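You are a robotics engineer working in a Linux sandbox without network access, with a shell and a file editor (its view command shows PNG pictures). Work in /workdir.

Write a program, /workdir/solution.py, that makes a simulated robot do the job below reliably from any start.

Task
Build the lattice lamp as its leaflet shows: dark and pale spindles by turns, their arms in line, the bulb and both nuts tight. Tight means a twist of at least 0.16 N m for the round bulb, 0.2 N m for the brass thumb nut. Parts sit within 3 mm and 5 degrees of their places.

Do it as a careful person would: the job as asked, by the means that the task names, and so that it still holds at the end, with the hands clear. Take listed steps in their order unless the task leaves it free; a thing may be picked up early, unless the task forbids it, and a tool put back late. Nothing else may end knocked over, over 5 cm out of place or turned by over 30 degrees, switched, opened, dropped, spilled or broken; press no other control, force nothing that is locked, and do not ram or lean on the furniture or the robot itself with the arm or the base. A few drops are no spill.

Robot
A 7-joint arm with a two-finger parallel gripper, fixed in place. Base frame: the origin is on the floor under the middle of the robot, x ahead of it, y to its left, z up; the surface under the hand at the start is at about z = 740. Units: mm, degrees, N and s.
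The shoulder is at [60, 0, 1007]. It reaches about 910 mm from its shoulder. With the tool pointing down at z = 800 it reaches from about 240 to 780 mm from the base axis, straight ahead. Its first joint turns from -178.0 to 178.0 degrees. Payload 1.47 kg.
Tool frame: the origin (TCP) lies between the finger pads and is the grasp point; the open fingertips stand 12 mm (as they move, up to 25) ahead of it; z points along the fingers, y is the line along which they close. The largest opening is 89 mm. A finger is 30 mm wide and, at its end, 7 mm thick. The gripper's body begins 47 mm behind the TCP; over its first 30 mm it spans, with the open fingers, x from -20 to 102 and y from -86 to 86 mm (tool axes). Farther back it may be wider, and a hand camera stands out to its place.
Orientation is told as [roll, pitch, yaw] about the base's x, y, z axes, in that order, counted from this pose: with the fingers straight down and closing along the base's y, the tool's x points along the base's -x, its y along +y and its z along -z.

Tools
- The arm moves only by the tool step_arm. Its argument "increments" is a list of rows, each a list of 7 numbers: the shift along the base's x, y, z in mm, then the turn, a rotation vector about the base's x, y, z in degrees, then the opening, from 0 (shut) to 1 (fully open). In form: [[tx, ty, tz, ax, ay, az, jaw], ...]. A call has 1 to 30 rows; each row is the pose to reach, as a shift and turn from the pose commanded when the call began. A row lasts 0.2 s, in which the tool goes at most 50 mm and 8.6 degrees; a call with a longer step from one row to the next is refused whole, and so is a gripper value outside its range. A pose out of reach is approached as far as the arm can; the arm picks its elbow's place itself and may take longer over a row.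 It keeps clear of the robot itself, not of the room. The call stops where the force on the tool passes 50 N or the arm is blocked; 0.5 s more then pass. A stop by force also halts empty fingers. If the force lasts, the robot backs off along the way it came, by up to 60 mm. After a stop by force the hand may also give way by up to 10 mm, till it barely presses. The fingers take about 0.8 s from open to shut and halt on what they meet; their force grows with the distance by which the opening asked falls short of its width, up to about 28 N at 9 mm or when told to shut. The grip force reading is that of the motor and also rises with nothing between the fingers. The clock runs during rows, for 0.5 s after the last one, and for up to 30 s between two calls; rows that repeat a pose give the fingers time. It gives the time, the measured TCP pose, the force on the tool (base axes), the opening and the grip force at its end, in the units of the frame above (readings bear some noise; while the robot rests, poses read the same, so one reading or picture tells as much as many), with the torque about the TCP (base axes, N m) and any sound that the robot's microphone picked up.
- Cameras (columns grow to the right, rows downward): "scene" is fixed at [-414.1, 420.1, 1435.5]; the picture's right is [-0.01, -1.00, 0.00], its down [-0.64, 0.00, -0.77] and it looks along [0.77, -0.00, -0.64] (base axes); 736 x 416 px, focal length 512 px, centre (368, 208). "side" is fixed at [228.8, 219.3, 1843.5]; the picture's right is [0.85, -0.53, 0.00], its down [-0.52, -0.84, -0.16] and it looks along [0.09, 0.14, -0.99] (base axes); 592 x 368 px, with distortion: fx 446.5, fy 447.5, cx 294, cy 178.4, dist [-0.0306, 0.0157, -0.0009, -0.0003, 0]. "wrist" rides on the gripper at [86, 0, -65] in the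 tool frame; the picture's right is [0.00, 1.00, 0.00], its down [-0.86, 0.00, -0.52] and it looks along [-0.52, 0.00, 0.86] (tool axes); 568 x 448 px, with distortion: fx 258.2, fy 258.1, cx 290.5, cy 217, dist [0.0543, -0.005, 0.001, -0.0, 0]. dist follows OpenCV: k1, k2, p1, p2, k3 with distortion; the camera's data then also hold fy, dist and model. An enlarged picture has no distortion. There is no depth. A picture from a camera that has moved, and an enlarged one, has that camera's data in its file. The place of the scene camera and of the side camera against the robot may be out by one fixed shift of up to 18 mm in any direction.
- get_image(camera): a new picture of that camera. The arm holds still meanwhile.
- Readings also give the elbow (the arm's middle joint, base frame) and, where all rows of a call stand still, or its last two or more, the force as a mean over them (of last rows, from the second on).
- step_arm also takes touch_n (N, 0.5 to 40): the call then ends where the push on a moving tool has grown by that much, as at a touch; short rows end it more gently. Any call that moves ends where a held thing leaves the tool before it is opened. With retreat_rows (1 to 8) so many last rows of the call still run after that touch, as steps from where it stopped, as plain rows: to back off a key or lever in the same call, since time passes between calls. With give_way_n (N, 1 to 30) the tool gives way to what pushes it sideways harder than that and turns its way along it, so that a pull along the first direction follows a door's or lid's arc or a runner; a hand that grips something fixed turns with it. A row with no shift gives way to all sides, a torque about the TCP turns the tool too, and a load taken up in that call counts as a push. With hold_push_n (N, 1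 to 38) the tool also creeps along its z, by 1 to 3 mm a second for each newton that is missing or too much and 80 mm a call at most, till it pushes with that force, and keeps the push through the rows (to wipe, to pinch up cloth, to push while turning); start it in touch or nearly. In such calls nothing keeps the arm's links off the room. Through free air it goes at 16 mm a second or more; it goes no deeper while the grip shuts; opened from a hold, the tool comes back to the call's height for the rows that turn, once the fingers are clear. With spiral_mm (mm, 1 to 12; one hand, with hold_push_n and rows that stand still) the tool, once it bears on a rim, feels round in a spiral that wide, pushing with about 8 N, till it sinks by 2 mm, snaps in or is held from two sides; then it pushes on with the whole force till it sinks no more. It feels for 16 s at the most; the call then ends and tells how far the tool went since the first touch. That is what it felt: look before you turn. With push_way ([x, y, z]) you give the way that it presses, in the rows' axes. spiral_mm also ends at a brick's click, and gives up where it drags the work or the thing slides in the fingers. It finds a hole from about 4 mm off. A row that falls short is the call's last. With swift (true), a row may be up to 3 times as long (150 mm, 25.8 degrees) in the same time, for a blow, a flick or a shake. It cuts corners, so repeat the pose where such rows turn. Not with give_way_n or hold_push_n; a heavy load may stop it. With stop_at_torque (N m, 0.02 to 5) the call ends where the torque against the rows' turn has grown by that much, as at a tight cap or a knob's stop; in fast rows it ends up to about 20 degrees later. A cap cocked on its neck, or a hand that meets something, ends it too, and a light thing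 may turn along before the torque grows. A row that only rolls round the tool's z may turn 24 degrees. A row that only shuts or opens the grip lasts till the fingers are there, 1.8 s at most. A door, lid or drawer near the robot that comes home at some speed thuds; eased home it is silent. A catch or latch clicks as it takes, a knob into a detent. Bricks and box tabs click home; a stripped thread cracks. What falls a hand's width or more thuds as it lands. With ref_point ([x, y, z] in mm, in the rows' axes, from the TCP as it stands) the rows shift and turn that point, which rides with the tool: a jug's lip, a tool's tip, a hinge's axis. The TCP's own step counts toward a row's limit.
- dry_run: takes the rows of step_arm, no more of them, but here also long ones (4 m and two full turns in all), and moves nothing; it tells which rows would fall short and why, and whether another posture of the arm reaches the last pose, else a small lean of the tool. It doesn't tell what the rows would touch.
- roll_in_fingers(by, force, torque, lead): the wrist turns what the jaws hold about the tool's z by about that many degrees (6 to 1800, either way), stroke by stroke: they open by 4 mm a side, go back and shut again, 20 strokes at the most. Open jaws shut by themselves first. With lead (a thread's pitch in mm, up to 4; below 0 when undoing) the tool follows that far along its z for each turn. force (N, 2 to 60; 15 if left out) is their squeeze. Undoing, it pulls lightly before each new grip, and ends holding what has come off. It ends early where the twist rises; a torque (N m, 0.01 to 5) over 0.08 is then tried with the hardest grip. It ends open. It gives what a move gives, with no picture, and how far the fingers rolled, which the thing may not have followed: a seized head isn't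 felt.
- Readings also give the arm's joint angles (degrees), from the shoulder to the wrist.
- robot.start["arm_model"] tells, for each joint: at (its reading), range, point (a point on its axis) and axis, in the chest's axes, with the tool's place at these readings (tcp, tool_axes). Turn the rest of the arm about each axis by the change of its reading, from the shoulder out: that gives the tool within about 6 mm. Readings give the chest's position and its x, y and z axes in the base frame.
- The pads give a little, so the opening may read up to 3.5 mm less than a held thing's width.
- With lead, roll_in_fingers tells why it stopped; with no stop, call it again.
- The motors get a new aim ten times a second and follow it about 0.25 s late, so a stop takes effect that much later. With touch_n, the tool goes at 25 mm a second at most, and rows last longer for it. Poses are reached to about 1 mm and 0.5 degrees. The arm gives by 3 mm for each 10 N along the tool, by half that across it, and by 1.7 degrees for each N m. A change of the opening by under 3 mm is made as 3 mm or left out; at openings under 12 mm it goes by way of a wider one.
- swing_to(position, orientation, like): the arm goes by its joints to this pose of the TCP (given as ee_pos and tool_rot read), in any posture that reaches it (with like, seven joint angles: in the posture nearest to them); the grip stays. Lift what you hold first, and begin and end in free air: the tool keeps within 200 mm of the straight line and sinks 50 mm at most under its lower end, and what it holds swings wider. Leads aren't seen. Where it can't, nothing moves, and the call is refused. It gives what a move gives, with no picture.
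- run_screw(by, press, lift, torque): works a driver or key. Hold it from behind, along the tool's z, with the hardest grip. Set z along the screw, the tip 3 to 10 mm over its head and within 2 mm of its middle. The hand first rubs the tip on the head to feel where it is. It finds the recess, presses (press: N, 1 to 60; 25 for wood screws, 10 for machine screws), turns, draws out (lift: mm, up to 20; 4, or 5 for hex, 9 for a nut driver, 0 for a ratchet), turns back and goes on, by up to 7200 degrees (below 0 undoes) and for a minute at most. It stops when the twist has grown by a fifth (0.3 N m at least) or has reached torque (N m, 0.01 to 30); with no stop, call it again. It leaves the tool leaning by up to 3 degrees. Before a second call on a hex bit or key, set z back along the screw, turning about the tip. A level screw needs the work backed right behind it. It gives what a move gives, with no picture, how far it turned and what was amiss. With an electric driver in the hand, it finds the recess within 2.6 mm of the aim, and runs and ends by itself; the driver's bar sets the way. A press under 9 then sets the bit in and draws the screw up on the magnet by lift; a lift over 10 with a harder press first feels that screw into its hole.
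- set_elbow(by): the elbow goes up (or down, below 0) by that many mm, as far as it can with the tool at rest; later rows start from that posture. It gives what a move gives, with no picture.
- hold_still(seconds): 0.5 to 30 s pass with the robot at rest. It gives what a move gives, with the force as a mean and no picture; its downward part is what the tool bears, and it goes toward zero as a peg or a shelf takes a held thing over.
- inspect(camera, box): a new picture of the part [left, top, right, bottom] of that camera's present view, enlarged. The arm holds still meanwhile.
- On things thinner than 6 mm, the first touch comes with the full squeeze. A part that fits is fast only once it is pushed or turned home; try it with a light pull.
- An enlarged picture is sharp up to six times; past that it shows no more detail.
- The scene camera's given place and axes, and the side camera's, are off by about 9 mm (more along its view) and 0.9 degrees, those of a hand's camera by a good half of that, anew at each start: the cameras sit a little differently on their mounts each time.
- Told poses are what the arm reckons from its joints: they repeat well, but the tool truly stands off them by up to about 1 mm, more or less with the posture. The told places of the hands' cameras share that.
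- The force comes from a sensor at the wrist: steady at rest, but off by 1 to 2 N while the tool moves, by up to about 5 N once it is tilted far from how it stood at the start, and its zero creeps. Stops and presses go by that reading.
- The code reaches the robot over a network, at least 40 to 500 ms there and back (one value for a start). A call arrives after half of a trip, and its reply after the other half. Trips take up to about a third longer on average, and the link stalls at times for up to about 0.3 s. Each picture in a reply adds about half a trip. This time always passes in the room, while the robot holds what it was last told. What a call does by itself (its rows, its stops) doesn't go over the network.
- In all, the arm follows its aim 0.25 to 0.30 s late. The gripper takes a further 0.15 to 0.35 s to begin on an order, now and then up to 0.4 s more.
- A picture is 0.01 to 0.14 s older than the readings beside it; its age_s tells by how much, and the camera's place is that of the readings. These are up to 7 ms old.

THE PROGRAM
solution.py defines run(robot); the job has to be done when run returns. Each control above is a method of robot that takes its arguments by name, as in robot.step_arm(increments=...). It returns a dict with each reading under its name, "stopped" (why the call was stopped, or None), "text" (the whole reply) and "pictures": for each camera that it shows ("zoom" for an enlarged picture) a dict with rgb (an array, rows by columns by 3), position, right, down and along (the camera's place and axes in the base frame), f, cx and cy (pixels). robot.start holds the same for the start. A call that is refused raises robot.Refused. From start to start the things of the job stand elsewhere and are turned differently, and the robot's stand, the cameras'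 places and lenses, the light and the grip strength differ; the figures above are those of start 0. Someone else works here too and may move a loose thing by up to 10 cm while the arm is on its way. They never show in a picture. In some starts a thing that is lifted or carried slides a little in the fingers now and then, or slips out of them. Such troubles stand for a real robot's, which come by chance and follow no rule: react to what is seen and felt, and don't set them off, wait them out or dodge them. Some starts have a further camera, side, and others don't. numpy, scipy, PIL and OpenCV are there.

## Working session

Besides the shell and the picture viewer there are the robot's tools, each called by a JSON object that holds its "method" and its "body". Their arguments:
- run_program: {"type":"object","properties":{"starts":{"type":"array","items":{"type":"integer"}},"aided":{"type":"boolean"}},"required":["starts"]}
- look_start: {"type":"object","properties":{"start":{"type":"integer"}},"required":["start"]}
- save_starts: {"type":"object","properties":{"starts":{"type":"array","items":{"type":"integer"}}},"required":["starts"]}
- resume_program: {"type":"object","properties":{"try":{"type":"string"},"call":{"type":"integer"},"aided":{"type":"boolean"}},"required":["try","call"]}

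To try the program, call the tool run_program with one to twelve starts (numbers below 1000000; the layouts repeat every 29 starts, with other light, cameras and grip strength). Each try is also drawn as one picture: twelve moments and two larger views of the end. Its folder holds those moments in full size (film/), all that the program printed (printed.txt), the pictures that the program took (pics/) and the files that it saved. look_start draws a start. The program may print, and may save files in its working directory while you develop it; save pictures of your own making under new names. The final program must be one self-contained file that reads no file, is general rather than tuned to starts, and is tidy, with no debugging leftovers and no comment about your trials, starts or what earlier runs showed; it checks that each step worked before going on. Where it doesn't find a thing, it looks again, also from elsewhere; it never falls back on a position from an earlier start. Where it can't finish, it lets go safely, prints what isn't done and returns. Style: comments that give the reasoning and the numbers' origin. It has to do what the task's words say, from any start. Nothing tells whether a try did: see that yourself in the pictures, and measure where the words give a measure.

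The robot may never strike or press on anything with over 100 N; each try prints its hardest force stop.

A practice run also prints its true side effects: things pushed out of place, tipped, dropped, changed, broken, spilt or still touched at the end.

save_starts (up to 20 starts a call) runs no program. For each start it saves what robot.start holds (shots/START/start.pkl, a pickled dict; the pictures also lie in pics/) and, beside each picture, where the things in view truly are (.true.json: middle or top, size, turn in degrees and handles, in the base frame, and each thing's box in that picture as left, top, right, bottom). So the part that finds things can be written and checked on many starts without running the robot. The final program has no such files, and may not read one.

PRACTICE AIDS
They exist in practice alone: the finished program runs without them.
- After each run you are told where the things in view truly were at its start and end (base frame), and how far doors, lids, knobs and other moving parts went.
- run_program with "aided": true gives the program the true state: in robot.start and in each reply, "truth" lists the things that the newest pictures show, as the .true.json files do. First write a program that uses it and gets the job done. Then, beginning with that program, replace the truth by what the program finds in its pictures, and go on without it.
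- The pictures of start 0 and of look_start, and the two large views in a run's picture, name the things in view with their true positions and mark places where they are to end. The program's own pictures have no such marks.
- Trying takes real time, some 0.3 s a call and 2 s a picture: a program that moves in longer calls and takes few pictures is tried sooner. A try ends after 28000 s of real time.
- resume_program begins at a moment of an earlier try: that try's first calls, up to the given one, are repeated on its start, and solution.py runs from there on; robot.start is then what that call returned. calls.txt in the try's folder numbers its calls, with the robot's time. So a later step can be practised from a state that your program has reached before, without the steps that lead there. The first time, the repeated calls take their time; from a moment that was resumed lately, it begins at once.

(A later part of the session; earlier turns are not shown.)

```bash
cd /workdir; cat src/70_work.py
```

```text
# ---------------------------------------------------------------------------
# Handling the parts.
# ---------------------------------------------------------------------------
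LOOKOUT = TABLE + 340.      # clears the leaflet, the tallest thing
# Level offsets at which a hole is felt for; the chamfers catch a part from about 1 mm off.
TAPS = np.vstack([np.zeros((1, 3)), circle(1.4, 0., 1.5)[0][::2], circle(2.8, 0., 1.6)[0]])


def squared(seen, planned):
    """A part's pose in the closed hand: the pads centre it, and leave it its place and lean in their plane."""
    change = untwist(seen @ inverse(planned))
    return twist(change * [1, 0, 1, 0, 1, 0]) @ planned


def touched(stopped):
    return 'as much as was asked' in (stopped or '')


def twin(kind, pose, like):
    """Of the poses in which a part looks as in this one, the nearest to the other."""
    alike = pose @ symmetries(kind)
    return alike[(alike[:, :3, :3] * like[:3, :3]).sum(axis=(1, 2)).argmax()]


def play(thing):
    """How freely a look from the grip's side may move a part; it shows the panel edge on only."""
    if thing.kind == 'panel':
        return doubt([.05, 2., .05, .5, .02, .5], thing.pose)
    return LEVEL if thing.upright or laid_flat(thing) is not None else FREE


class Worker:
    """Looks for things, takes them and puts them down."""

    def __init__(self, robot):
        self.robot = robot
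        self.arm = Arm(robot)
        self.table = Table(self.arm.camera)
        self.planner = Planner(self.arm, self.table)
        self.held = self.grip = self.in_hand = self.width = None
        self.sweeps = 0
        scene = robot.start['pictures']['scene']        # the fixed camera is aimed at the work
        eye, along = np.array(scene['position']), np.array(scene['along'])
        self.middle = eye + along * (TABLE - eye[2]) / along[2]

    def rise(self):
        """Straight up, to above everything on the table."""
        arm = self.arm
        arm.follow(self.planner.within_reach(arm.line(arm.pose, shift(z=max(0., LOOKOUT - arm.pose[2, 3])) @ arm.pose)))
        arm.raise_elbow()
        self.track()

    def travel(self, target, loosely=False):
        arm = self.arm
        if abs(arm.joints[2]) > 85 or arm.joints[1] < -55:      # the shoulder has drifted far from its usual posture
            # At 420 mm from the first joint the upper arm stands upright, so it can turn on the spot.
            self.go(arm.from_polar(arm.polar(arm.pose) * [1, 0, 0, 0, 0, 1] + [0, 420., LOOKOUT + 70., 0, 0, 0]))
            arm.untwist_shoulder()
        self.go(target)
        self.check('the pose is out of reach' if arm.steps(arm.pose, target, 5., 3.) > 1 and not loosely else None)

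    def go(self, target):
        arm = self.arm
        arm.raise_elbow()
        self.track()
        for leg in self.planner.way(target, self.held):
            for narrow, rows in itertools.groupby(leg, key=lambda row: row[1]):
                poses = [row[0] for row in rows]
                if len(poses) > 1 or arm.steps(arm.pose, poses[0], 1., .5) > 1:
                    self.check(arm.follow(poses, touch_n=10.) if narrow else arm.follow(poses))
        arm.raise_elbow()

    def track(self):
        if self.held:
            self.held.pose = self.arm.pose @ self.in_hand

    def check(self, stopped):
        """Raise a hitch if a move was cut short or the part is out of the hand."""
        self.track()
        if self.held and (self.arm.opening < max(self.width - 5., 1.) or 'left' in (stopped or '')):
            self.table.things.remove(self.held)
            self.held = None
            raise Hitch('the part slipped out')
        if stopped:
            raise Hitch(stopped)

    def sweep(self):
        """Pictures of the whole table from two arcs round the robot, each time from a little elsewhere."""
        arm, views = self.arm, []
        middle = bearing(self.middle - arm.shoulder) + (0, 6, -4)[self.sweeps % 3]
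        self.sweeps += 1
        self.rise()
        arm.set_opening(FULL_OPENING)
        for azimuth, distance, heading in ([(14 * k - 9, 400., 90) for k in range(-4, 5)]
                                           + [(11 * k + 6, 590., -90) for k in range(5, -6, -1)]):
            lookout = hand_pose((distance, 0., LOOKOUT), heading, -15.)
            arm.follow(arm.arc(arm.pose, shift(*arm.shoulder[:2]) @ turn('z', middle + azimuth) @ lookout))
            views.append(arm.wide())
        return views

    def study(self, spot, reach, count, lamp_moved=False):
        """Enlarged pictures of a spot's surroundings from several sides."""
        table, views = self.table, []
        self.rise()
        self.arm.set_opening(FULL_OPENING)
        for pose in self.planner.vantages(spot, 330., count):
            self.travel(pose, loosely=True)
            views.append(self.arm.zoom([spot], reach))
        if lamp_moved:
            table.follow_plinth(views)
        for view in views:
            align(view, table.landmarks(), table.things)
        return views

    def survey(self):
        """Find the plinth, learn from it how the camera sits, and find all else."""
        arm, table = self.arm, self.table
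        while not table.plinth:
            if self.sweeps == 3:
                raise Hitch('the plinth is not to be seen')
            views = self.sweep()
            table.find_plinth(views, self.middle)
        table.things = [table.plinth]
        fingers = []
        for opening in (50., 20.):
            arm.set_opening(opening)
            fingers.append(arm.zoom(apply(arm.pose, finger_outline(50.).ends.reshape(-1, 3)), 8.))
        table.calibrate(views, fingers)
        table.recognise(views, table.plinth.centre, 720.)
        self.search(KIT)

    def search(self, kinds):
        """Look for what is missing: closely where the pictures gave a hint of it, then on the whole table,
        and last on and round the large things, as a part that has fallen against one is not told from it from afar."""
        table, here = self.table, self.arm.pose[:3, 3]
        for sweep in (False, True):
            if sweep and any(map(table.missing, kinds)):
                views = self.sweep()
                table.follow_plinth(views)
                table.review(views, table.plinth.centre, 620.)
            for spot in table.hints(kinds):
                if any(map(table.missing, kinds)):
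                    table.recognise(self.study(spot, 110., 4), spot, 130.)
        large = [thing for thing in table.others(table.plinth) if thing.shape.radius > 45 and not thing.place]
        for thing in [table.plinth] + sorted(large, key=lambda thing: np.linalg.norm(thing.centre - here)):
            if any(map(table.missing, PARTS)):
                spot = np.r_[thing.centre[:2], TABLE + 20.]
                table.recognise(self.study(spot, 170., 5), spot, 200.)

    def picture(self, thing, margin):
        return self.arm.zoom(apply(thing.pose, thing.shape.skin), margin)

    def confirm(self, thing, views):
        """Raise a hitch, and forget the thing, if the pictures do not show it."""
        if match(thing, views, self.table.others(thing))[0] < (THERE if len(views) > 2 else .45):
            self.table.things.remove(thing)
            self.table.refuted.append(thing)
            raise Hitch('the part is not where it was', thing.centre)

    def look(self, thing):
        """Fit a loose thing from close by."""
        table, view = self.table, self.picture(thing, 12.)
        if thing.kind == 'panel':
            fit(thing, [view], table.others(thing), play(thing))
        else:
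            table.settle(thing, [view], 5.)
        if 'spindle' in thing.kind and thing.upright:
            table.find_arms(thing, [view])
        self.confirm(thing, [view])
        return view

    def take(self, plan, view):
        """Come down on a part, look once more and lift it."""
        arm, thing, grip = self.arm, plan.thing, plan.grip
        tool = plan.source @ grip.tool
        self.planner.failures[thing, grip] += 1.5       # should it come to this part again, another grip is tried
        self.check(arm.glide(shift(z=50) @ tool))
        self.check(arm.glide(tool, 5., touch_n=6.))
        close = self.picture(thing, 8.)
        fit(thing, [view, close], self.table.others(thing), play(thing), (1.5, 1., .6, .4, .3))
        self.confirm(thing, [view, close])
        source = twin(thing.kind, thing.pose, plan.source)
        if thing.kind == 'panel' and abs(source[:3, 2] @ tool[:3, 1]) > .05:
            # The pads will turn it into their plane; the hand goes along, so that its foot does not drag the stand.
            source = shift(*(source - plan.source)[:3, 3]) @ plan.source
            self.check(arm.glide(source @ grip.tool, 3.))
        arm.set_opening(0.)
        arm.rest()
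        if not (6. if grip.rough else max(grip.width - 3.2, 1.)) < arm.opening < grip.width + 3.2:
            raise Hitch('the fingers did not close on the part')
        self.held, self.grip, self.width = thing, grip, arm.opening
        self.in_hand = squared(inverse(arm.pose) @ source, inverse(grip.tool))
        caught = arm.glide(shift(z=20) @ arm.aim, 5., touch_n=12.)
        if touched(caught):
            self.release(source)
        self.check(caught)
        self.check(arm.glide(shift(z=30) @ arm.aim, 15.))
        if self.table.over_plinth(source[:3, 3]):
            self.rise()

    def lever_up(self, panel, lever):
        """Raise a fallen panel between the open fingers and lift it."""
        arm, tools = self.arm, lever.tools
        self.planner.failures[panel, lever.grip] += 1.5
        arm.set_opening(lever.grip.gap)
        self.travel(shift(z=40.) @ tools[0])
        self.check(arm.glide(shift(z=6. * lever.flat) @ tools[0], 5., touch_n=5.))
        if lever.flat:      # the edge is only 3 mm high, so the table is felt for
            tools = shift(z=self.press(shift(z=-4.) @ tools[0], 1., 3.) - 4.) @ np.array(tools)
        self.check(arm.follow([pose for a, b in zip(tools, tools[1:]) for pose in arm.line(a, b, 5.)], touch_n=25.))
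        if lever.raised is None:
            self.table.things.remove(panel)
            self.check(arm.glide(arm.line(tools[1], tools[0], 3.)[0]))
            raise Hitch('the panel was shoved against something and is looked for anew', panel.centre + (tools[1] - tools[0])[:3, 3])
        arm.set_opening(0.)
        arm.rest()
        self.held, self.grip, self.width = panel, lever.grip, lever.grip.width
        self.in_hand = squared(inverse(arm.pose) @ lever.raised, inverse(lever.grip.tool))
        self.check(arm.glide(shift(z=50.) @ arm.aim, 8., touch_n=12.))

    def look_in_hand(self, view):
        """See whether the part has slid between the pads; the round bulb may also have rolled sideways."""
        thing, tool = self.held, self.arm.pose
        self.track()
        others, ball = self.table.others(thing), thing.kind == 'bulb'
        pivot, waist = tool @ shift(*apply(self.in_hand, self.grip.point)), shift(*self.grip.point)
        count = match(thing, [view], others)[1]
        scores = {thing: evidence(thing, [view], others)}
        # The more a trial may change, the more it has to gain; seen end on, a turn only heaps up edges.
        for leans, rolls, spread, handicap in (([0], [0], .1, .12), (range(-12, 13, 2), range(-9, 10, 3), 3., .16)):
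            trial = Thing(thing.kind, thing.pose)
            best_of(trial, [pivot @ turn('y', lean) @ inverse(pivot) @ thing.pose @ waist @ turn('x', roll) @ inverse(waist)
                            for lean in leans for roll in (rolls if ball else [0])],
                    grid(9., 1.)[:, [0, 2, 1]] @ tool[:3, :3].T, [view], others, .8)
            spreads = [2., 1., 2., spread, spread, spread] if ball else [2., .1, 2., .1, spread, .1]
            fit(trial, [view], others, doubt(spreads, tool), (1.2, .7, .5, .4, .3, .3))
            scores[trial] = evidence(trial, [view], others, count) - handicap * count
        self.in_hand = inverse(tool) @ max(scores, key=scores.get).pose
        self.track()
        if match(thing, [view], others)[0] < .4:
            raise Hitch('the part sits askew in the hand')

    def look_along_panel(self, view, standing=False):
        """Of the held panel the camera sees one narrow end; where that stops tells how it has turned in the
        fingers or, if it stands on the table, how far along it they are."""
        panel = self.held
        self.track()
        others, pivot = self.table.others(panel), panel.pose @ shift(*self.grip.point)
        fit(panel, [view], others, doubt([.02, 1.5, .02, 1., .02, .02], panel.pose), (2., 1.2, .7, .5, .4, .3))
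        heights = np.arange(-70., 70., .5)
        end = apply(panel.pose, np.outer(heights, UP) + [panel.shape.solids[0].half[0], 0, 0])
        yellow = sample(view.tone, view.project(end)[0])[:, 2]
        foot = end[20 + np.convolve(yellow, np.repeat([1., -1.], 20), 'valid').argmax()]
        moves = [shift(2.5 * step) if standing else turn('y', step) for step in np.arange(-10., 10., .1)]
        poses = [pivot @ move @ inverse(pivot) @ panel.pose for move in moves]
        corners = view.project(np.array([apply(pose, [panel.shape.solids[0].half[0], 0, 0]) for pose in poses]))[0]
        panel.pose = poses[np.linalg.norm(corners - view.project(foot)[0], axis=1).argmin()]
        self.in_hand = inverse(self.arm.pose) @ panel.pose

    def carry(self, plan, height):
        """Bring the held part this high over its goal and look at both; gives the goal as then seen."""
        arm, thing, base, goal = self.arm, self.held, plan.base, plan.goal
        self.travel(shift(z=height) @ goal @ inverse(self.in_hand))
        foot = thing.shape.skin[thing.shape.skin[:, 2] < 1.]
        view = arm.zoom(np.vstack([apply(thing.pose, thing.shape.skin), apply(shift(z=-28.) @ thing.pose, foot)]), 14.)
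        self.check(None)
        if thing.kind != 'panel':
            self.look_in_hand(view)
        elif self.grip.final:
            self.look_along_panel(view)
        if base:
            relative = inverse(base.pose) @ goal
            share, count = self.table.refit(base, [view], doubt([1., 1., .3, .05, .05, .2]))
            if share < .35 and count > 90:
                raise Hitch('the place is not where it was')
            goal = base.pose @ relative
        if not self.planner.has_room(thing, goal @ inverse(self.in_hand), self.grip.gap):
            raise Hitch('as the part now sits, the hand has no room')
        return goal

    def press(self, tool, mm, force):
        """Go to the pose until the part touches; tells how far above the pose that was."""
        stopped = self.arm.glide(tool, mm, touch_n=force)
        self.check(None if touched(stopped) else stopped)
        return self.arm.pose[2, 3] - tool[2, 3]

    def enter(self, tool, entry):
        """Bring the part 4.5 mm into a hole that it meets so far above the tool's pose; gives that pose, corrected.

        The arm gives 3 mm for 10 N, so a part that misses bears on the rim with 15 N at most."""
        arm = self.arm
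        self.press(shift(z=entry + 4.) @ tool, 5., 6.)
        force, torque = arm.force, arm.torque
        for tap in TAPS:
            if tap.any():
                self.check(arm.follow([shift(z=entry + 3.) @ aimed, shift(*tap[:2], entry + 3.) @ tool]))
            aimed = shift(*tap) @ tool
            for _ in range(4):
                above = self.press(shift(z=entry - 4.5) @ aimed, 1.5, 14.)
                push = arm.force - force
                end_caught = self.held.shape.radius > 100 and abs((arm.torque - torque) @ tool[:3, 1]) > .25
                if above < 1.4 and push[2] < 3.5 and not end_caught:
                    return aimed
                if np.linalg.norm(push[:2]) < 1.:
                    break
                aimed = shift(*.8 * unit(push[:2])) @ aimed       # the chamfer pushes toward the hole's middle
        raise Hitch('the part does not go in')

    def lower(self, goal, entries):
        """Bring the held part down to the goal, through each hole that it meets on the way."""
        arm, tool = self.arm, goal @ inverse(self.in_hand)
        self.check(arm.glide(shift(z=arm.pose[2, 3] - tool[2, 3]) @ tool, 10.))
        for entry in entries:
            tool = self.enter(tool, entry)
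        if arm.pose[2, 3] - tool[2, 3] > 7:
            self.press(shift(z=4.) @ tool, 5., 8.)
        force = arm.force
        for depth in (2., 4.5, 7.):
            if self.press(shift(z=-depth) @ tool, 1.5, 9.) > depth + 3.5:
                raise Hitch('the part does not go home')
            if arm.force[2] - force[2] > 1.5 or arm.pose[2, 3] > tool[2, 3] + 1. - depth:
                break
        return arm.force - force

    def release(self, pose):
        """Let go of the part, which then has this pose, and back off."""
        arm = self.arm
        arm.set_opening(self.grip.gap)
        if self.held:
            self.held.pose, self.held = pose, None
        arm.glide(shift(z=15) @ arm.aim, 5.)
        arm.glide(shift(z=35) @ arm.aim, 15.)

    def deliver(self, plan, height, put):
        """Carry the part over its goal and put it in; after a miss it is looked at anew, as it may have slid."""
        goal = self.carry(plan, height)
        hover = self.arm.pose[2, 3]
        try:
            put(goal)
        except Hitch:
            if not self.held:
                raise
            self.check(self.arm.glide(shift(z=hover - self.arm.pose[2, 3]) @ self.arm.pose, 5.))
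            goal = self.carry(plan._replace(goal=goal), height)
            put(goal)
        return goal

    def stand(self, plan):
        """Stand the held part at a station."""
        entries = [TABLE + plan.base.shape.skin[:, 2].max() - plan.goal[2, 3]] if plan.base else []
        self.release(self.deliver(plan, sum(entries) + 20., lambda goal: self.lower(goal, entries)))
        if plan.thing.kind == 'nut' and plan.thing.lean > 20:
            self.table.things.remove(plan.thing)
            raise Hitch('the nut was tipped up and is looked for anew')

    def change_grip(self, grip):
        """Stand the panel on the table and move the fingers along it, open so little that they keep it upright."""
        arm, panel = self.arm, self.held
        pose = self.planner.footing(panel, (self.grip, grip))
        self.travel(shift(z=25.) @ pose @ inverse(self.in_hand))
        if self.grip.rough:     # it may sit deeper in the fingers than planned, and be held by a short edge
            self.press(shift(z=-30.) @ pose @ inverse(self.in_hand), 2., 4.)
            arm.set_opening(grip.gap)
            self.check(arm.glide(pose @ shift(z=130. - self.grip.point[2]) @ self.grip.tool, 8.))
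        else:
            self.lower(pose, ())
            arm.set_opening(grip.gap)
        self.check(arm.glide(pose @ shift(self.grip.point[0] - grip.point[0], 0, -5.) @ grip.tool, 12.))
        if self.grip.rough:
            self.check(arm.glide(pose @ shift(z=-5.) @ grip.tool, 10.))
            view = self.picture(Thing('panel', pose), 25.)
            self.in_hand = inverse(arm.pose) @ pose
            self.look_along_panel(view, standing=True)
            pose = pose @ shift((inverse(pose) @ panel.pose)[0, 3])
        self.check(arm.glide(pose @ grip.tool, 10.))
        arm.rest()
        arm.set_opening(0.)
        arm.rest()
        self.grip, self.in_hand = grip, squared(inverse(arm.pose) @ pose, inverse(grip.tool))
        self.check(arm.glide(shift(z=30) @ arm.aim, 8.))

    def lay_down(self):
        """Lay the held part on the open table by feel; it may topple or roll, so it is looked for anew."""
        thing, tool = self.held, self.planner.lay_out(self.held, self.in_hand, self.grip.gap)
        self.travel(shift(z=45.) @ tool, loosely=True)
        self.press(shift(z=-15.) @ tool, 3., 4.)
        self.release(thing.pose)
        self.table.things.remove(thing)

    def rake(self, plan):
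        """Draw a cornered part into the open under the shut fingertips, which follow it down if it rolls ahead."""
        arm = self.arm
        self.rise()
        arm.set_opening(0.)
        self.travel(shift(z=25.) @ plan.source)
        self.press(shift(z=-6.) @ plan.source, 2., 3.)
        end = plan.goal @ inverse(plan.source) @ arm.aim
        self.check(arm.glide(end, 4., hold_push_n=3., push_way=[0, 0, -1]))
        self.check(arm.glide(shift(z=40.) @ arm.aim, 8.))
        self.table.things.remove(plan.thing)
        raise Hitch('the part was drawn into the open and is looked for anew')

    def set_down(self):
        """Be rid of the held part: at a station, or failing that by laying it down."""
        try:
            self.rise()
            plan = self.planner.aside(self.held, self.grip)
            if plan and np.isfinite(plan.cost) and not self.grip.rough:
                self.stand(plan)
        except Hitch as hitch:
            print(f'setting a part aside: {hitch}')
        if self.held:
            self.rise()
            self.lay_down()
```

```bash
cd /workdir; cat src/80_build.py
```

```text
# ---------------------------------------------------------------------------
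# Building the lamp.
# ---------------------------------------------------------------------------
# A place gives a part's pose in the plinth's frame, the heights over it at which the part meets a hole
# or rod, and the pose against it in which the hand's work on the part ends.
Place = collections.namedtuple('Place', 'name kind pose entries before', defaults=((), np.eye(4)))
THREADS = {'bulb': (2.8, .16), 'nut': (1.25, .2)}       # lead, and the twist that the task asks for
PATIENCE = 10       # hitches at one place; a search in vain counts as two more
MIDDLE_RAIL = shift(0, ROW, BAR_TOP + POST_LENGTH)


class Builder(Worker):
    """Works through the leaflet."""

    def __init__(self, robot):
        super().__init__(robot)
        self.places = []
        self.tight = set()      # the names of the places whose thread was felt to be tight
        self.vain = 0           # how many searches in a row have left a part missing
        self.askew = []         # the built-in spindles whose arms were last seen out of line

    def read_leaflet(self):
        """The leaflet's steps in their order."""
        def away(x):
            return np.linalg.norm((apply(self.table.plinth.pose, [x, ROW, 0]) - self.arm.shoulder)[:2])

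        # The hand leans away from the rods and toward the robot, so outer and far spindles go first.
        holes = sorted(range(-2, 3), key=lambda k: (abs(k) < 2, -away(k * PITCH)))
        rods = (('left', -ROD_X), ('right', ROD_X))
        places = [Place('bulb', 'bulb', shift(0, SOCKET_Y, 56.4), (SOCKET_TOP - 64.4,), shift(z=8.))]
        for level, rail_name, floor, colours in (('lower', 'middle rail', BAR_TOP, ('dark', 'pale')),
                                                 ('upper', 'top rail', MIDDLE_RAIL[2, 3] + 20, ('pale', 'dark'))):
            places += [Place(f'{level} {side} post', 'post', shift(x, ROW, floor), (ROD_TOP - floor,)) for side, x in rods]
            places += [Place(f'{level} spindle {k + 3}', colours[k % 2] + ' spindle',
                             shift(k * PITCH, ROW, floor - TENON), (TENON,)) for k in holes]
            places.append(Place(rail_name, rail_name, shift(0, ROW, floor + POST_LENGTH),
                                (ROD_TOP - floor - POST_LENGTH, TENON)))
        places += [Place(f'{side} nut', 'nut', shift(x, ROW, 202.), (), shift(z=7.)) for side, x in rods]
        # The finger behind the top rail needs the panel leaning back, so it is let go 6 mm over the slot's floor.
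        self.places = places + [Place('panel', 'panel', shift(0, SLOT_Y, SLOT_FLOOR), (SLOT_TOP - SLOT_FLOOR - 6.,),
                                      shift(z=10.) @ turn('x', -3.) @ shift(z=-4.))]

    def undone(self):
        return [place for place in self.places if all(thing.place != place.name for thing in self.table.things)]

    def layer(self, place):
        """The posts and spindles that stand free when this place's turn has come."""
        before = itertools.takewhile(lambda other: other is not place, self.places)
        return list(itertools.takewhile(lambda other: other.name.startswith(('lower', 'upper')), list(before)[::-1]))

    def goal(self, place):
        """What carries the place, and the part's pose there."""
        plinth = self.table.plinth
        if place.name.startswith('upper spindle'):
            rail = self.table.all('middle rail')[0]
            return rail, twin(rail.kind, rail.pose, plinth.pose) @ inverse(MIDDLE_RAIL) @ place.pose
        return plinth, plinth.pose @ place.pose

    @staticmethod
    def hover(place):
        """The height over its goal at which a part is looked at: clear of its neighbours' arms, or of the rod."""
        return max(place.entries, default=0.) + (28. if 'spindle' in place.kind else 14.)

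    def plan(self, place, things, begun=None):
        """The best plan for getting one of the things into the place; any that have fallen on or by the plinth go first."""
        base, goal = self.goal(place)
        for group in ([thing for thing in things if self.table.over_plinth(thing.centre, 45. * (thing.lean > 20))], things):
            for planned in (lambda thing: self.planner.plan(thing, goal @ place.before, base, self.hover(place), begun),
                            lambda thing: self.planner.rescue(thing, Relief(self.table.others(thing)), begun),
                            self.planner.stroke):
                plans = [plan for plan in map(planned, group) if np.isfinite(plan.cost)]
                if plans:
                    return min(plans, key=lambda plan: plan.cost)
        raise Hitch('no grip has room', things[0].centre) if things else Hitch('no such part is to be seen')

    def fetch(self, place):
        """Take a part for the place, planning anew on what a close look shows."""
        arm, table = self.arm, self.table
        for panel in table.loose('panel') if place.kind == 'panel' else ():
            views = self.study(panel.centre, 130., 3)
            fit(panel, views, table.others(panel), FREE, (8., 6., 4., 3., 2.))
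            if panel.lean < 12.:
                table.find_lean(panel, views, 7.)
            self.confirm(panel, views)
            lever = self.planner.lever(panel) if panel.lean > 30. else None
            if lever:
                self.lever_up(panel, lever)
                return Plan(lever.cost, panel, lever.grip, None, None, None, False)
        plan = self.plan(place, table.loose(place.kind))
        for last in (False, False, True):
            if not plan.grip:
                self.rake(plan)
            tool, centre = plan.source @ plan.grip.tool, plan.thing.centre
            arm.set_opening(plan.grip.gap if plan.grip.rough else max(grip.gap for grip in grips(place.kind)) + 3.)
            self.travel(shift(z=60) @ tool)
            view = self.look(plan.thing)
            if last:        # two poses may take turns at being a little better
                plan = plan._replace(source=shift(*plan.thing.centre - centre) @ plan.source)
            else:
                plan = self.plan(place, [plan.thing], plan.grip)
            if plan.grip and arm.steps(tool, plan.source @ plan.grip.tool, 15., 12.) < 1:
                self.take(plan, view)
                return plan
        raise Hitch('the looks do not agree')

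    def slot_in(self, goal):
        """The slot is barely longer than the panel, so one corner goes in first and is drawn to the slot's end."""
        arm = self.arm

        def at(along, height, tilt=3.):
            corner = goal @ shift(90.)
            return (shift(z=height) @ corner @ shift(along, across) @ turn('y', tilt) @ inverse(corner)
                    @ goal @ inverse(self.in_hand))

        def resisted(tool, mm):
            self.press(tool, mm, 4.)
            touched = arm.reply['stopped']
            arm.rest()
            return touched or abs((arm.torque - torque) @ tool[:3, 1]) > .18 or arm.force[2] - force[2] > 2.

        # The slot's mouth lies 11 mm over the goal and takes the panel from 1.6 mm off; the stops at its ends reach to 7.
        for across in (0., 2., -2., 4., -4.):
            self.check(arm.glide(at(-7., 15.), 6.))
            arm.rest()
            force, torque = arm.force, arm.torque
            if not resisted(at(-7., 1.5), 1.5):
                break
            self.check(arm.glide(at(-7., 15.), 6.))
        else:
            raise Hitch('the panel does not go in')
        for along in np.arange(-4., 8., 1.2):
            if resisted(at(along, 1.5), 1.5):
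                break
        # The arm gives by up to 3 mm before the stop is felt, so it eases back by that while the other end comes down.
        if all(resisted(at(along - back, 0., 0.), 1.5) for back in (1., 2., 3., 4.)):
            raise Hitch('an end of the panel is caught')

    def put_panel(self, place, plan):
        """The panel can't be laid aside, so after a miss it is squared up on the table and brought anew."""
        for attempt in range(4):
            if attempt or not plan.final:
                self.change_grip(grips('panel')[0])
            base, goal = self.goal(place)
            goal = self.planner.rate(Relief(self.table.others(self.held)), 'panel', goal @ place.before, [self.grip], 30.)[1][0]
            try:
                return self.slot_in(self.carry(plan._replace(base=base, goal=goal), self.hover(place)))
            except Hitch as hitch:
                if not self.held or attempt == 3:
                    raise
                print(f'{place.name}: {hitch}')
                self.rise()

    def centre_nut(self, goal):
        """Set the nut on the rod's tip, and follow the push on it until it sits centred; beside the tip the push lasts."""
        for _ in range(5):
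            push = self.lower(goal, ())
            if np.linalg.norm(push[:2]) < 2.:
                return
            goal = shift(*.6 * unit(push[:2])) @ goal
            self.check(self.arm.glide(shift(z=3.) @ self.arm.pose, 2.))
        raise Hitch('the nut does not find the rod')

    def start_thread(self):
        """The fingers roll about the tool's axis, so a part that has slid is turned till its thread holds, and taken anew."""
        arm, axis = self.arm, shift(*self.held.pose[:3, 3])
        self.check(arm.glide(axis @ turn('z', -45.) @ inverse(axis) @ arm.aim, 12.))
        arm.set_opening(self.grip.gap)
        self.in_hand = inverse(self.grip.tool)
        self.check(arm.glide(axis @ turn('z', bearing(self.held.pose[:3, 0])) @ self.grip.tool, 6.))

    def take_on_thread(self, place, things):
        """Put the fingers round a part that already stands on its thread; gives the plan for it."""
        arm, plan = self.arm, self.plan(place, things)
        start, self.grip = plan.goal @ plan.grip.tool, plan.grip
        tool = shift(z=(plan.thing.pose - plan.goal)[2, 3]) @ start
        arm.set_opening(plan.grip.gap)
        self.travel(shift(z=20.) @ tool)
        self.check(arm.glide(tool, 5., touch_n=6.))
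        if place.kind == 'nut':
            # A nut that missed the thread has slid down the rod; a light pull brings only such a one back to the tip.
            arm.set_opening(0.)
            arm.rest()
            self.press(shift(z=.5) @ start, .6, 3.)
        self.in_hand = inverse(plan.grip.tool)
        return plan

    def tighten(self, place):
        """Screw the part in the fingers down until the wrist feels the twist, with some to spare."""
        arm = self.arm
        if arm.steps(self.in_hand, inverse(self.grip.tool), 2.5, 1.5) > 1:
            self.start_thread()
        lead, twist_asked = THREADS[place.kind]
        spare = 1.4
        height, lowest = arm.pose[2, 3], (self.goal(place)[1] @ self.grip.tool)[2, 3]
        for _ in range(int(10. / lead) + 3):        # the threads are 8 mm long
            stopped = arm.command('roll_in_fingers', by=360, force=15, torque=spare * twist_asked, lead=lead)
            if 'rose to the torque' in (stopped or ''):
                self.tight.add(place.name)
                break
            if 'nothing' in (stopped or ''):
                break
            spare = 1.15 if stopped else spare
            # The hand creeps up or down from stroke to stroke, so it is brought back to where the part must be.
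            height = max(height - lead, lowest)
            if abs(arm.pose[2, 3] - height) > 1.5:
                arm.jaw = arm.opening / FULL_OPENING
                self.check(arm.glide(shift(z=height - arm.pose[2, 3]) @ arm.pose, 3., touch_n=6.))

    def right_panel(self, place):
        """The slot lets the panel lean so far that its middle is 4.7 mm off.  Upright it stays so, but
        a nudge often sends it over to the other side, so it is looked at after each one."""
        arm, goal, opening, height = self.arm, self.goal(place)[1], 64., 2 * SHAPES['panel'].centre[2]
        # The rear finger works between the crest and a nut; the other one passes in front of the lattice.
        tools = [goal @ hand_pose((x, -opening / 2, height + fingertip(opening)), heading)
                 for x, heading in ((70., 0.), (-70., 180.))]
        tool = tools[self.planner.easiest([shift(z=65.) @ tool for tool in tools], opening) or 0]

        def at(back, up):
            """The pose with the rear pad's tip so far from the middle of the upright panel's top edge."""
            return shift(*back * goal[:3, 1] + up * UP) @ tool

        arm.set_opening(opening)
        self.travel(at(14., 65.))
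        for nudge in range(30):
            self.check(arm.glide(at(14., 9.), 5., touch_n=4.))
            self.robot.hold_still(seconds=2.)       # it rocks for a while
            panel = self.sight(place, [self.picture(Thing('panel', goal), 14.)])
            edge = apply(inverse(goal) @ panel.pose, height * UP)[1] if panel else 0.
            if abs(edge) < 4.6:
                return
            if edge > 0:
                # It tips onto its foot by itself once its top edge is within 3 mm of upright.
                self.check(arm.glide(at(14., -5.), 3., touch_n=3.))
                self.check(arm.glide(at(3.6 - .5 * (nudge % 4), -5.), .5))
            else:
                # No finger fits between it and the rail, so the fingertip bears on its edge and takes it along.
                self.check(arm.glide(at(edge - 2.5, 5.), 5., touch_n=4.))
                self.press(at(edge - 2.5, -4.), .6, 3.)
                for way in (-.6 * UP, (2.5 - edge) * goal[:3, 1], 5. * UP):
                    self.check(arm.glide(shift(*way) @ arm.aim, 1.))

    def push_flat(self, spindle, yaw):
        """Turn a spindle back by the yaw with a light push of the shut fingertips; tells if they had room.

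        Their 14 mm wide edge bears on the block's face; where the spindle is turned far, on the bead of its
        nearer arm.  An arm that points at the hand would only jam, so it is swept aside, clear of the block."""
        arm = self.arm
        if abs(yaw) > 45.:      # the push runs between two points, given along the row and out from the block's face
            near, end = (-16., 5.), (8., 5.)
        else:
            near, end = ((14., 11.), (14., -2.5)) if abs(yaw) > 20. else ((0., 11.), (0., -5.))

        def at(side, tilt, along, out):
            """The hand leans away from the rail; its leading corner lies 16 mm aside and 2 mm behind the tips."""
            return (spindle.pose @ turn('z', side) @ hand_pose((np.sign(yaw) * along, 8.75 + out, 40.), 90. * np.sign(tilt), tilt)
                    @ shift(16. * np.sign(tilt), 0, 2. - fingertip(0.)))

        hands = list(itertools.product((0., 180.), (28, 33, 40, 50, 60, -40, -50, -60)))
        starts = [at(*hand, near[0], 16.) for hand in hands]
        k = self.planner.easiest(starts, 2., [at(*hand, end[0], max(end[1], 0.)) for hand in hands])
        if k is None:
            return False
        arm.set_opening(0.)
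        self.travel(starts[k])
        self.check(arm.glide(at(*hands[k], *near), 3., touch_n=3.))
        self.press(at(*hands[k], *end), .5, 4.5)
        self.check(arm.glide(at(*hands[k], end[0], 16.), 3.))
        return True

    def line_up_arms(self):
        """A spindle between the rails may turn while the nuts are put on."""
        table = self.table
        for pushes in range(8):
            views, yaws = self.study(apply(table.plinth.pose, MIDDLE_RAIL[:3, 3] + 10. * UP), 110., 4), {}
            for spindle in table.all('dark spindle') + table.all('pale spindle'):
                seen, others = Thing(spindle.kind, spindle.pose), table.others(spindle)
                turned = [Thing(seen.kind, seen.pose @ turn('z', yaw)) for yaw in range(-88, 89, 8)]
                seen.pose = max(turned, key=lambda trial: evidence(trial, views, others)).pose
                best_of(seen, [seen.pose @ turn('z', yaw) for yaw in range(-8, 9, 4)], np.zeros((1, 3)), views, others, 1.)
                fit(seen, views, others, doubt([1., 1., .5, .5, .5, 5.]), (1.2, .7, .5, .4, .3))
                yaws[spindle] = wrap(2 * bearing((inverse(spindle.pose) @ seen.pose)[:3, 0])) / 2
            # The pictures tell a spindle's turn to about 1.5 degrees.
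            self.askew = [spindle for spindle in yaws if abs(yaws[spindle]) > (3.3 if pushes < 2 else 4.2)]
            if pushes == 7 or not any([self.push_flat(spindle, yaws[spindle]) for spindle in self.askew]):
                return

    def install(self, place):
        """Get a part into the place and see that it sits there."""
        goal = self.goal(place)[1]
        started = [thing for thing in self.table.loose(place.kind)
                   if place.kind in THREADS and np.linalg.norm((thing.pose - goal)[:2, 3]) < 7.]
        if started:
            plan = self.take_on_thread(place, started)
        else:
            for _ in range(3):
                plan = self.fetch(place)
                if plan.final or place.kind == 'panel':
                    break
                if plan.grip.rough:
                    self.lay_down()
                    raise Hitch('the part was laid in the open and is looked for anew')
                self.stand(plan)
            else:
                raise Hitch('the part cannot be brought to a grip that fits')
            if place.kind == 'panel':
                self.put_panel(place, plan)
            elif place.kind == 'nut':
                self.deliver(plan, self.hover(place), self.centre_nut)
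            else:
                self.deliver(plan, self.hover(place), lambda goal: self.lower(goal, place.entries))
        if place.kind in THREADS:
            self.tighten(place)
        plan.thing.pose = self.goal(place)[1]
        self.release(plan.thing.pose)
        if place.kind == 'panel':
            if self.askew:      # on its stand the panel may have been in the way
                self.line_up_arms()
            self.right_panel(place)
            views = self.study(plan.thing.centre, 130., 3)
        elif place.kind in THREADS:     # screwing may drag the lamp along
            views = self.study_lamp(place)
        else:
            views = [self.picture(plan.thing, 10.)]
            align(views[0], self.table.landmarks(plan.thing), self.table.things)
        if not self.judge(place, views):
            raise Hitch('the part is not seen to sit right', goal[:3, 3])

    def study_lamp(self, place):
        """Pictures of the lamp up to this place, to which the plinth is fitted anew."""
        return self.study(apply(self.table.plinth.pose, [0., ROW / 2, place.pose[2, 3] / 2 + 40.]), 170., 4, lamp_moved=True)

    def sight(self, place, views):
        """The part at or near the place as the pictures show it, if they show one."""
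        table, goal = self.table, self.goal(place)[1]
        thing = Thing(place.kind, goal)
        table.things = [other for other in table.things
                        if other.kind != thing.kind or np.linalg.norm(other.centre - thing.centre) > 20.]
        if place.kind == 'panel':
            table.find_lean(thing, views, 3.5)
        else:
            best_of(thing, [goal], np.arange(0., 11., 1.5)[:, None] * UP, views, table.things, 1.)
            spreads = [.3, .3, 3., .1, .1, .1] if place.kind in THREADS else [1.5, 1.5, 1.5, 1.5, 1.5, 2.]
            fit(thing, views, table.things, doubt(spreads))
            if 'spindle' in thing.kind:
                table.find_arms(thing, views, .04)
        share = match(thing, views, table.things)[0]
        wedged = Thing(place.kind, goal)
        if share < .5 and 'spindle' in thing.kind and len(views) > 1 and table.find_wedged(wedged, views):
            thing = wedged
        elif share < (THERE if len(views) > 1 else .5):
            return None
        table.things.append(thing)
        return thing

    def judge(self, place, views):
        """Tell whether a part sits right at the place; one that only sits near it counts as loose."""
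        thing, goal = self.sight(place, views), self.goal(place)[1]
        if not thing:
            return False
        # Within the task's 3 mm and 5 degrees, less what the pictures may be out by.  The panel is
        # judged at its foot, as taking it out again would not cure a lean; a spindle's last degrees
        # of turn are pushed out once the nuts are on.
        mark, most = (np.zeros(3), 4.6) if place.kind == 'panel' else (thing.shape.centre, 3.2)
        seen = twin(thing.kind, thing.pose, goal)
        off = np.linalg.norm(apply(seen, mark) - apply(goal, mark))
        turned = angle_between(seen[:3, 0], goal[:3, 0]) if len(symmetries(thing.kind)) < 24 else 0.
        if off < 2.6 and turned < 7. and angle_between(seen[:3, 2], UP) < most:
            if place.kind not in THREADS or place.name in self.tight:
                thing.place, thing.pose = place.name, goal
        return bool(thing.place)

    def check_layer(self, rail):
        """Before a rail shuts them in, see that the posts and spindles still sit right."""
        spot = apply(self.table.plinth.pose @ rail.pose, [0, 0, -25.])
        views = self.study(spot, 130., 3)
        if not all([self.judge(place, views) for place in self.layer(rail)]):
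            raise Hitch('a part under it does not sit right', spot)

    def recover(self, place, spot):
        """After a hitch: get clear with an empty hand, and see how things stand where it happened."""
        table = self.table
        self.empty_hand()
        views = []
        if table.over_plinth(spot, 60.):
            views = self.study_lamp(place)
            for other in self.layer(place) + [place]:
                self.judge(other, views)
        table.review(views + self.study(spot, 170., 5), spot, 140.)     # things are moved by 100 mm at most
        if self.vain < 2 or not table.loose(place.kind):
            self.search(PARTS)
            self.vain = (self.vain + 1) * any(map(table.missing, PARTS))

    def empty_hand(self):
        if self.held:
            self.set_down()
        if not self.arm.jaw:
            self.arm.set_opening(self.arm.opening + 12.)
        self.rise()

    def build(self):
        """Work through the places; after a hitch, put things in order and go on from the first one undone."""
        hitches = collections.Counter()
        upset = spot = None
        while self.undone() and max(hitches.values(), default=0) < PATIENCE:
            place = upset or self.undone()[0]
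            try:
                if upset:
                    self.recover(place, spot)
                    hitches[place.name] += 2 * (place in self.undone() and not self.table.loose(place.kind))
                else:
                    if 'rail' in place.kind:
                        self.check_layer(place)
                    elif place.kind == 'panel' and hitches[place.name] < 3:
                        self.line_up_arms()
                    self.install(place)
                upset = None
            except (Hitch, self.robot.Refused) as hitch:
                print(f'{place.name}: {hitch}')
                hitches[place.name] += 1
                upset, spot = place, getattr(hitch, 'spot', None)
                spot = np.r_[(self.arm.pose[:3, 3] if spot is None else spot)[:2], TABLE + 20.]


def run(robot):
    builder = Builder(robot)
    try:
        builder.survey()
        builder.read_leaflet()
        builder.build()
        builder.empty_hand()
    except (Hitch, robot.Refused) as hitch:
        print(f'stopped: {hitch}')
    undone = [place.name for place in builder.undone()] + [f'arms of {spindle.place}' for spindle in builder.askew]
    if not builder.places:
        print('nothing is built')
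    elif undone:
        print('not done: ' + ', '.join(undone))
    else:
        print('the lamp is built')
```

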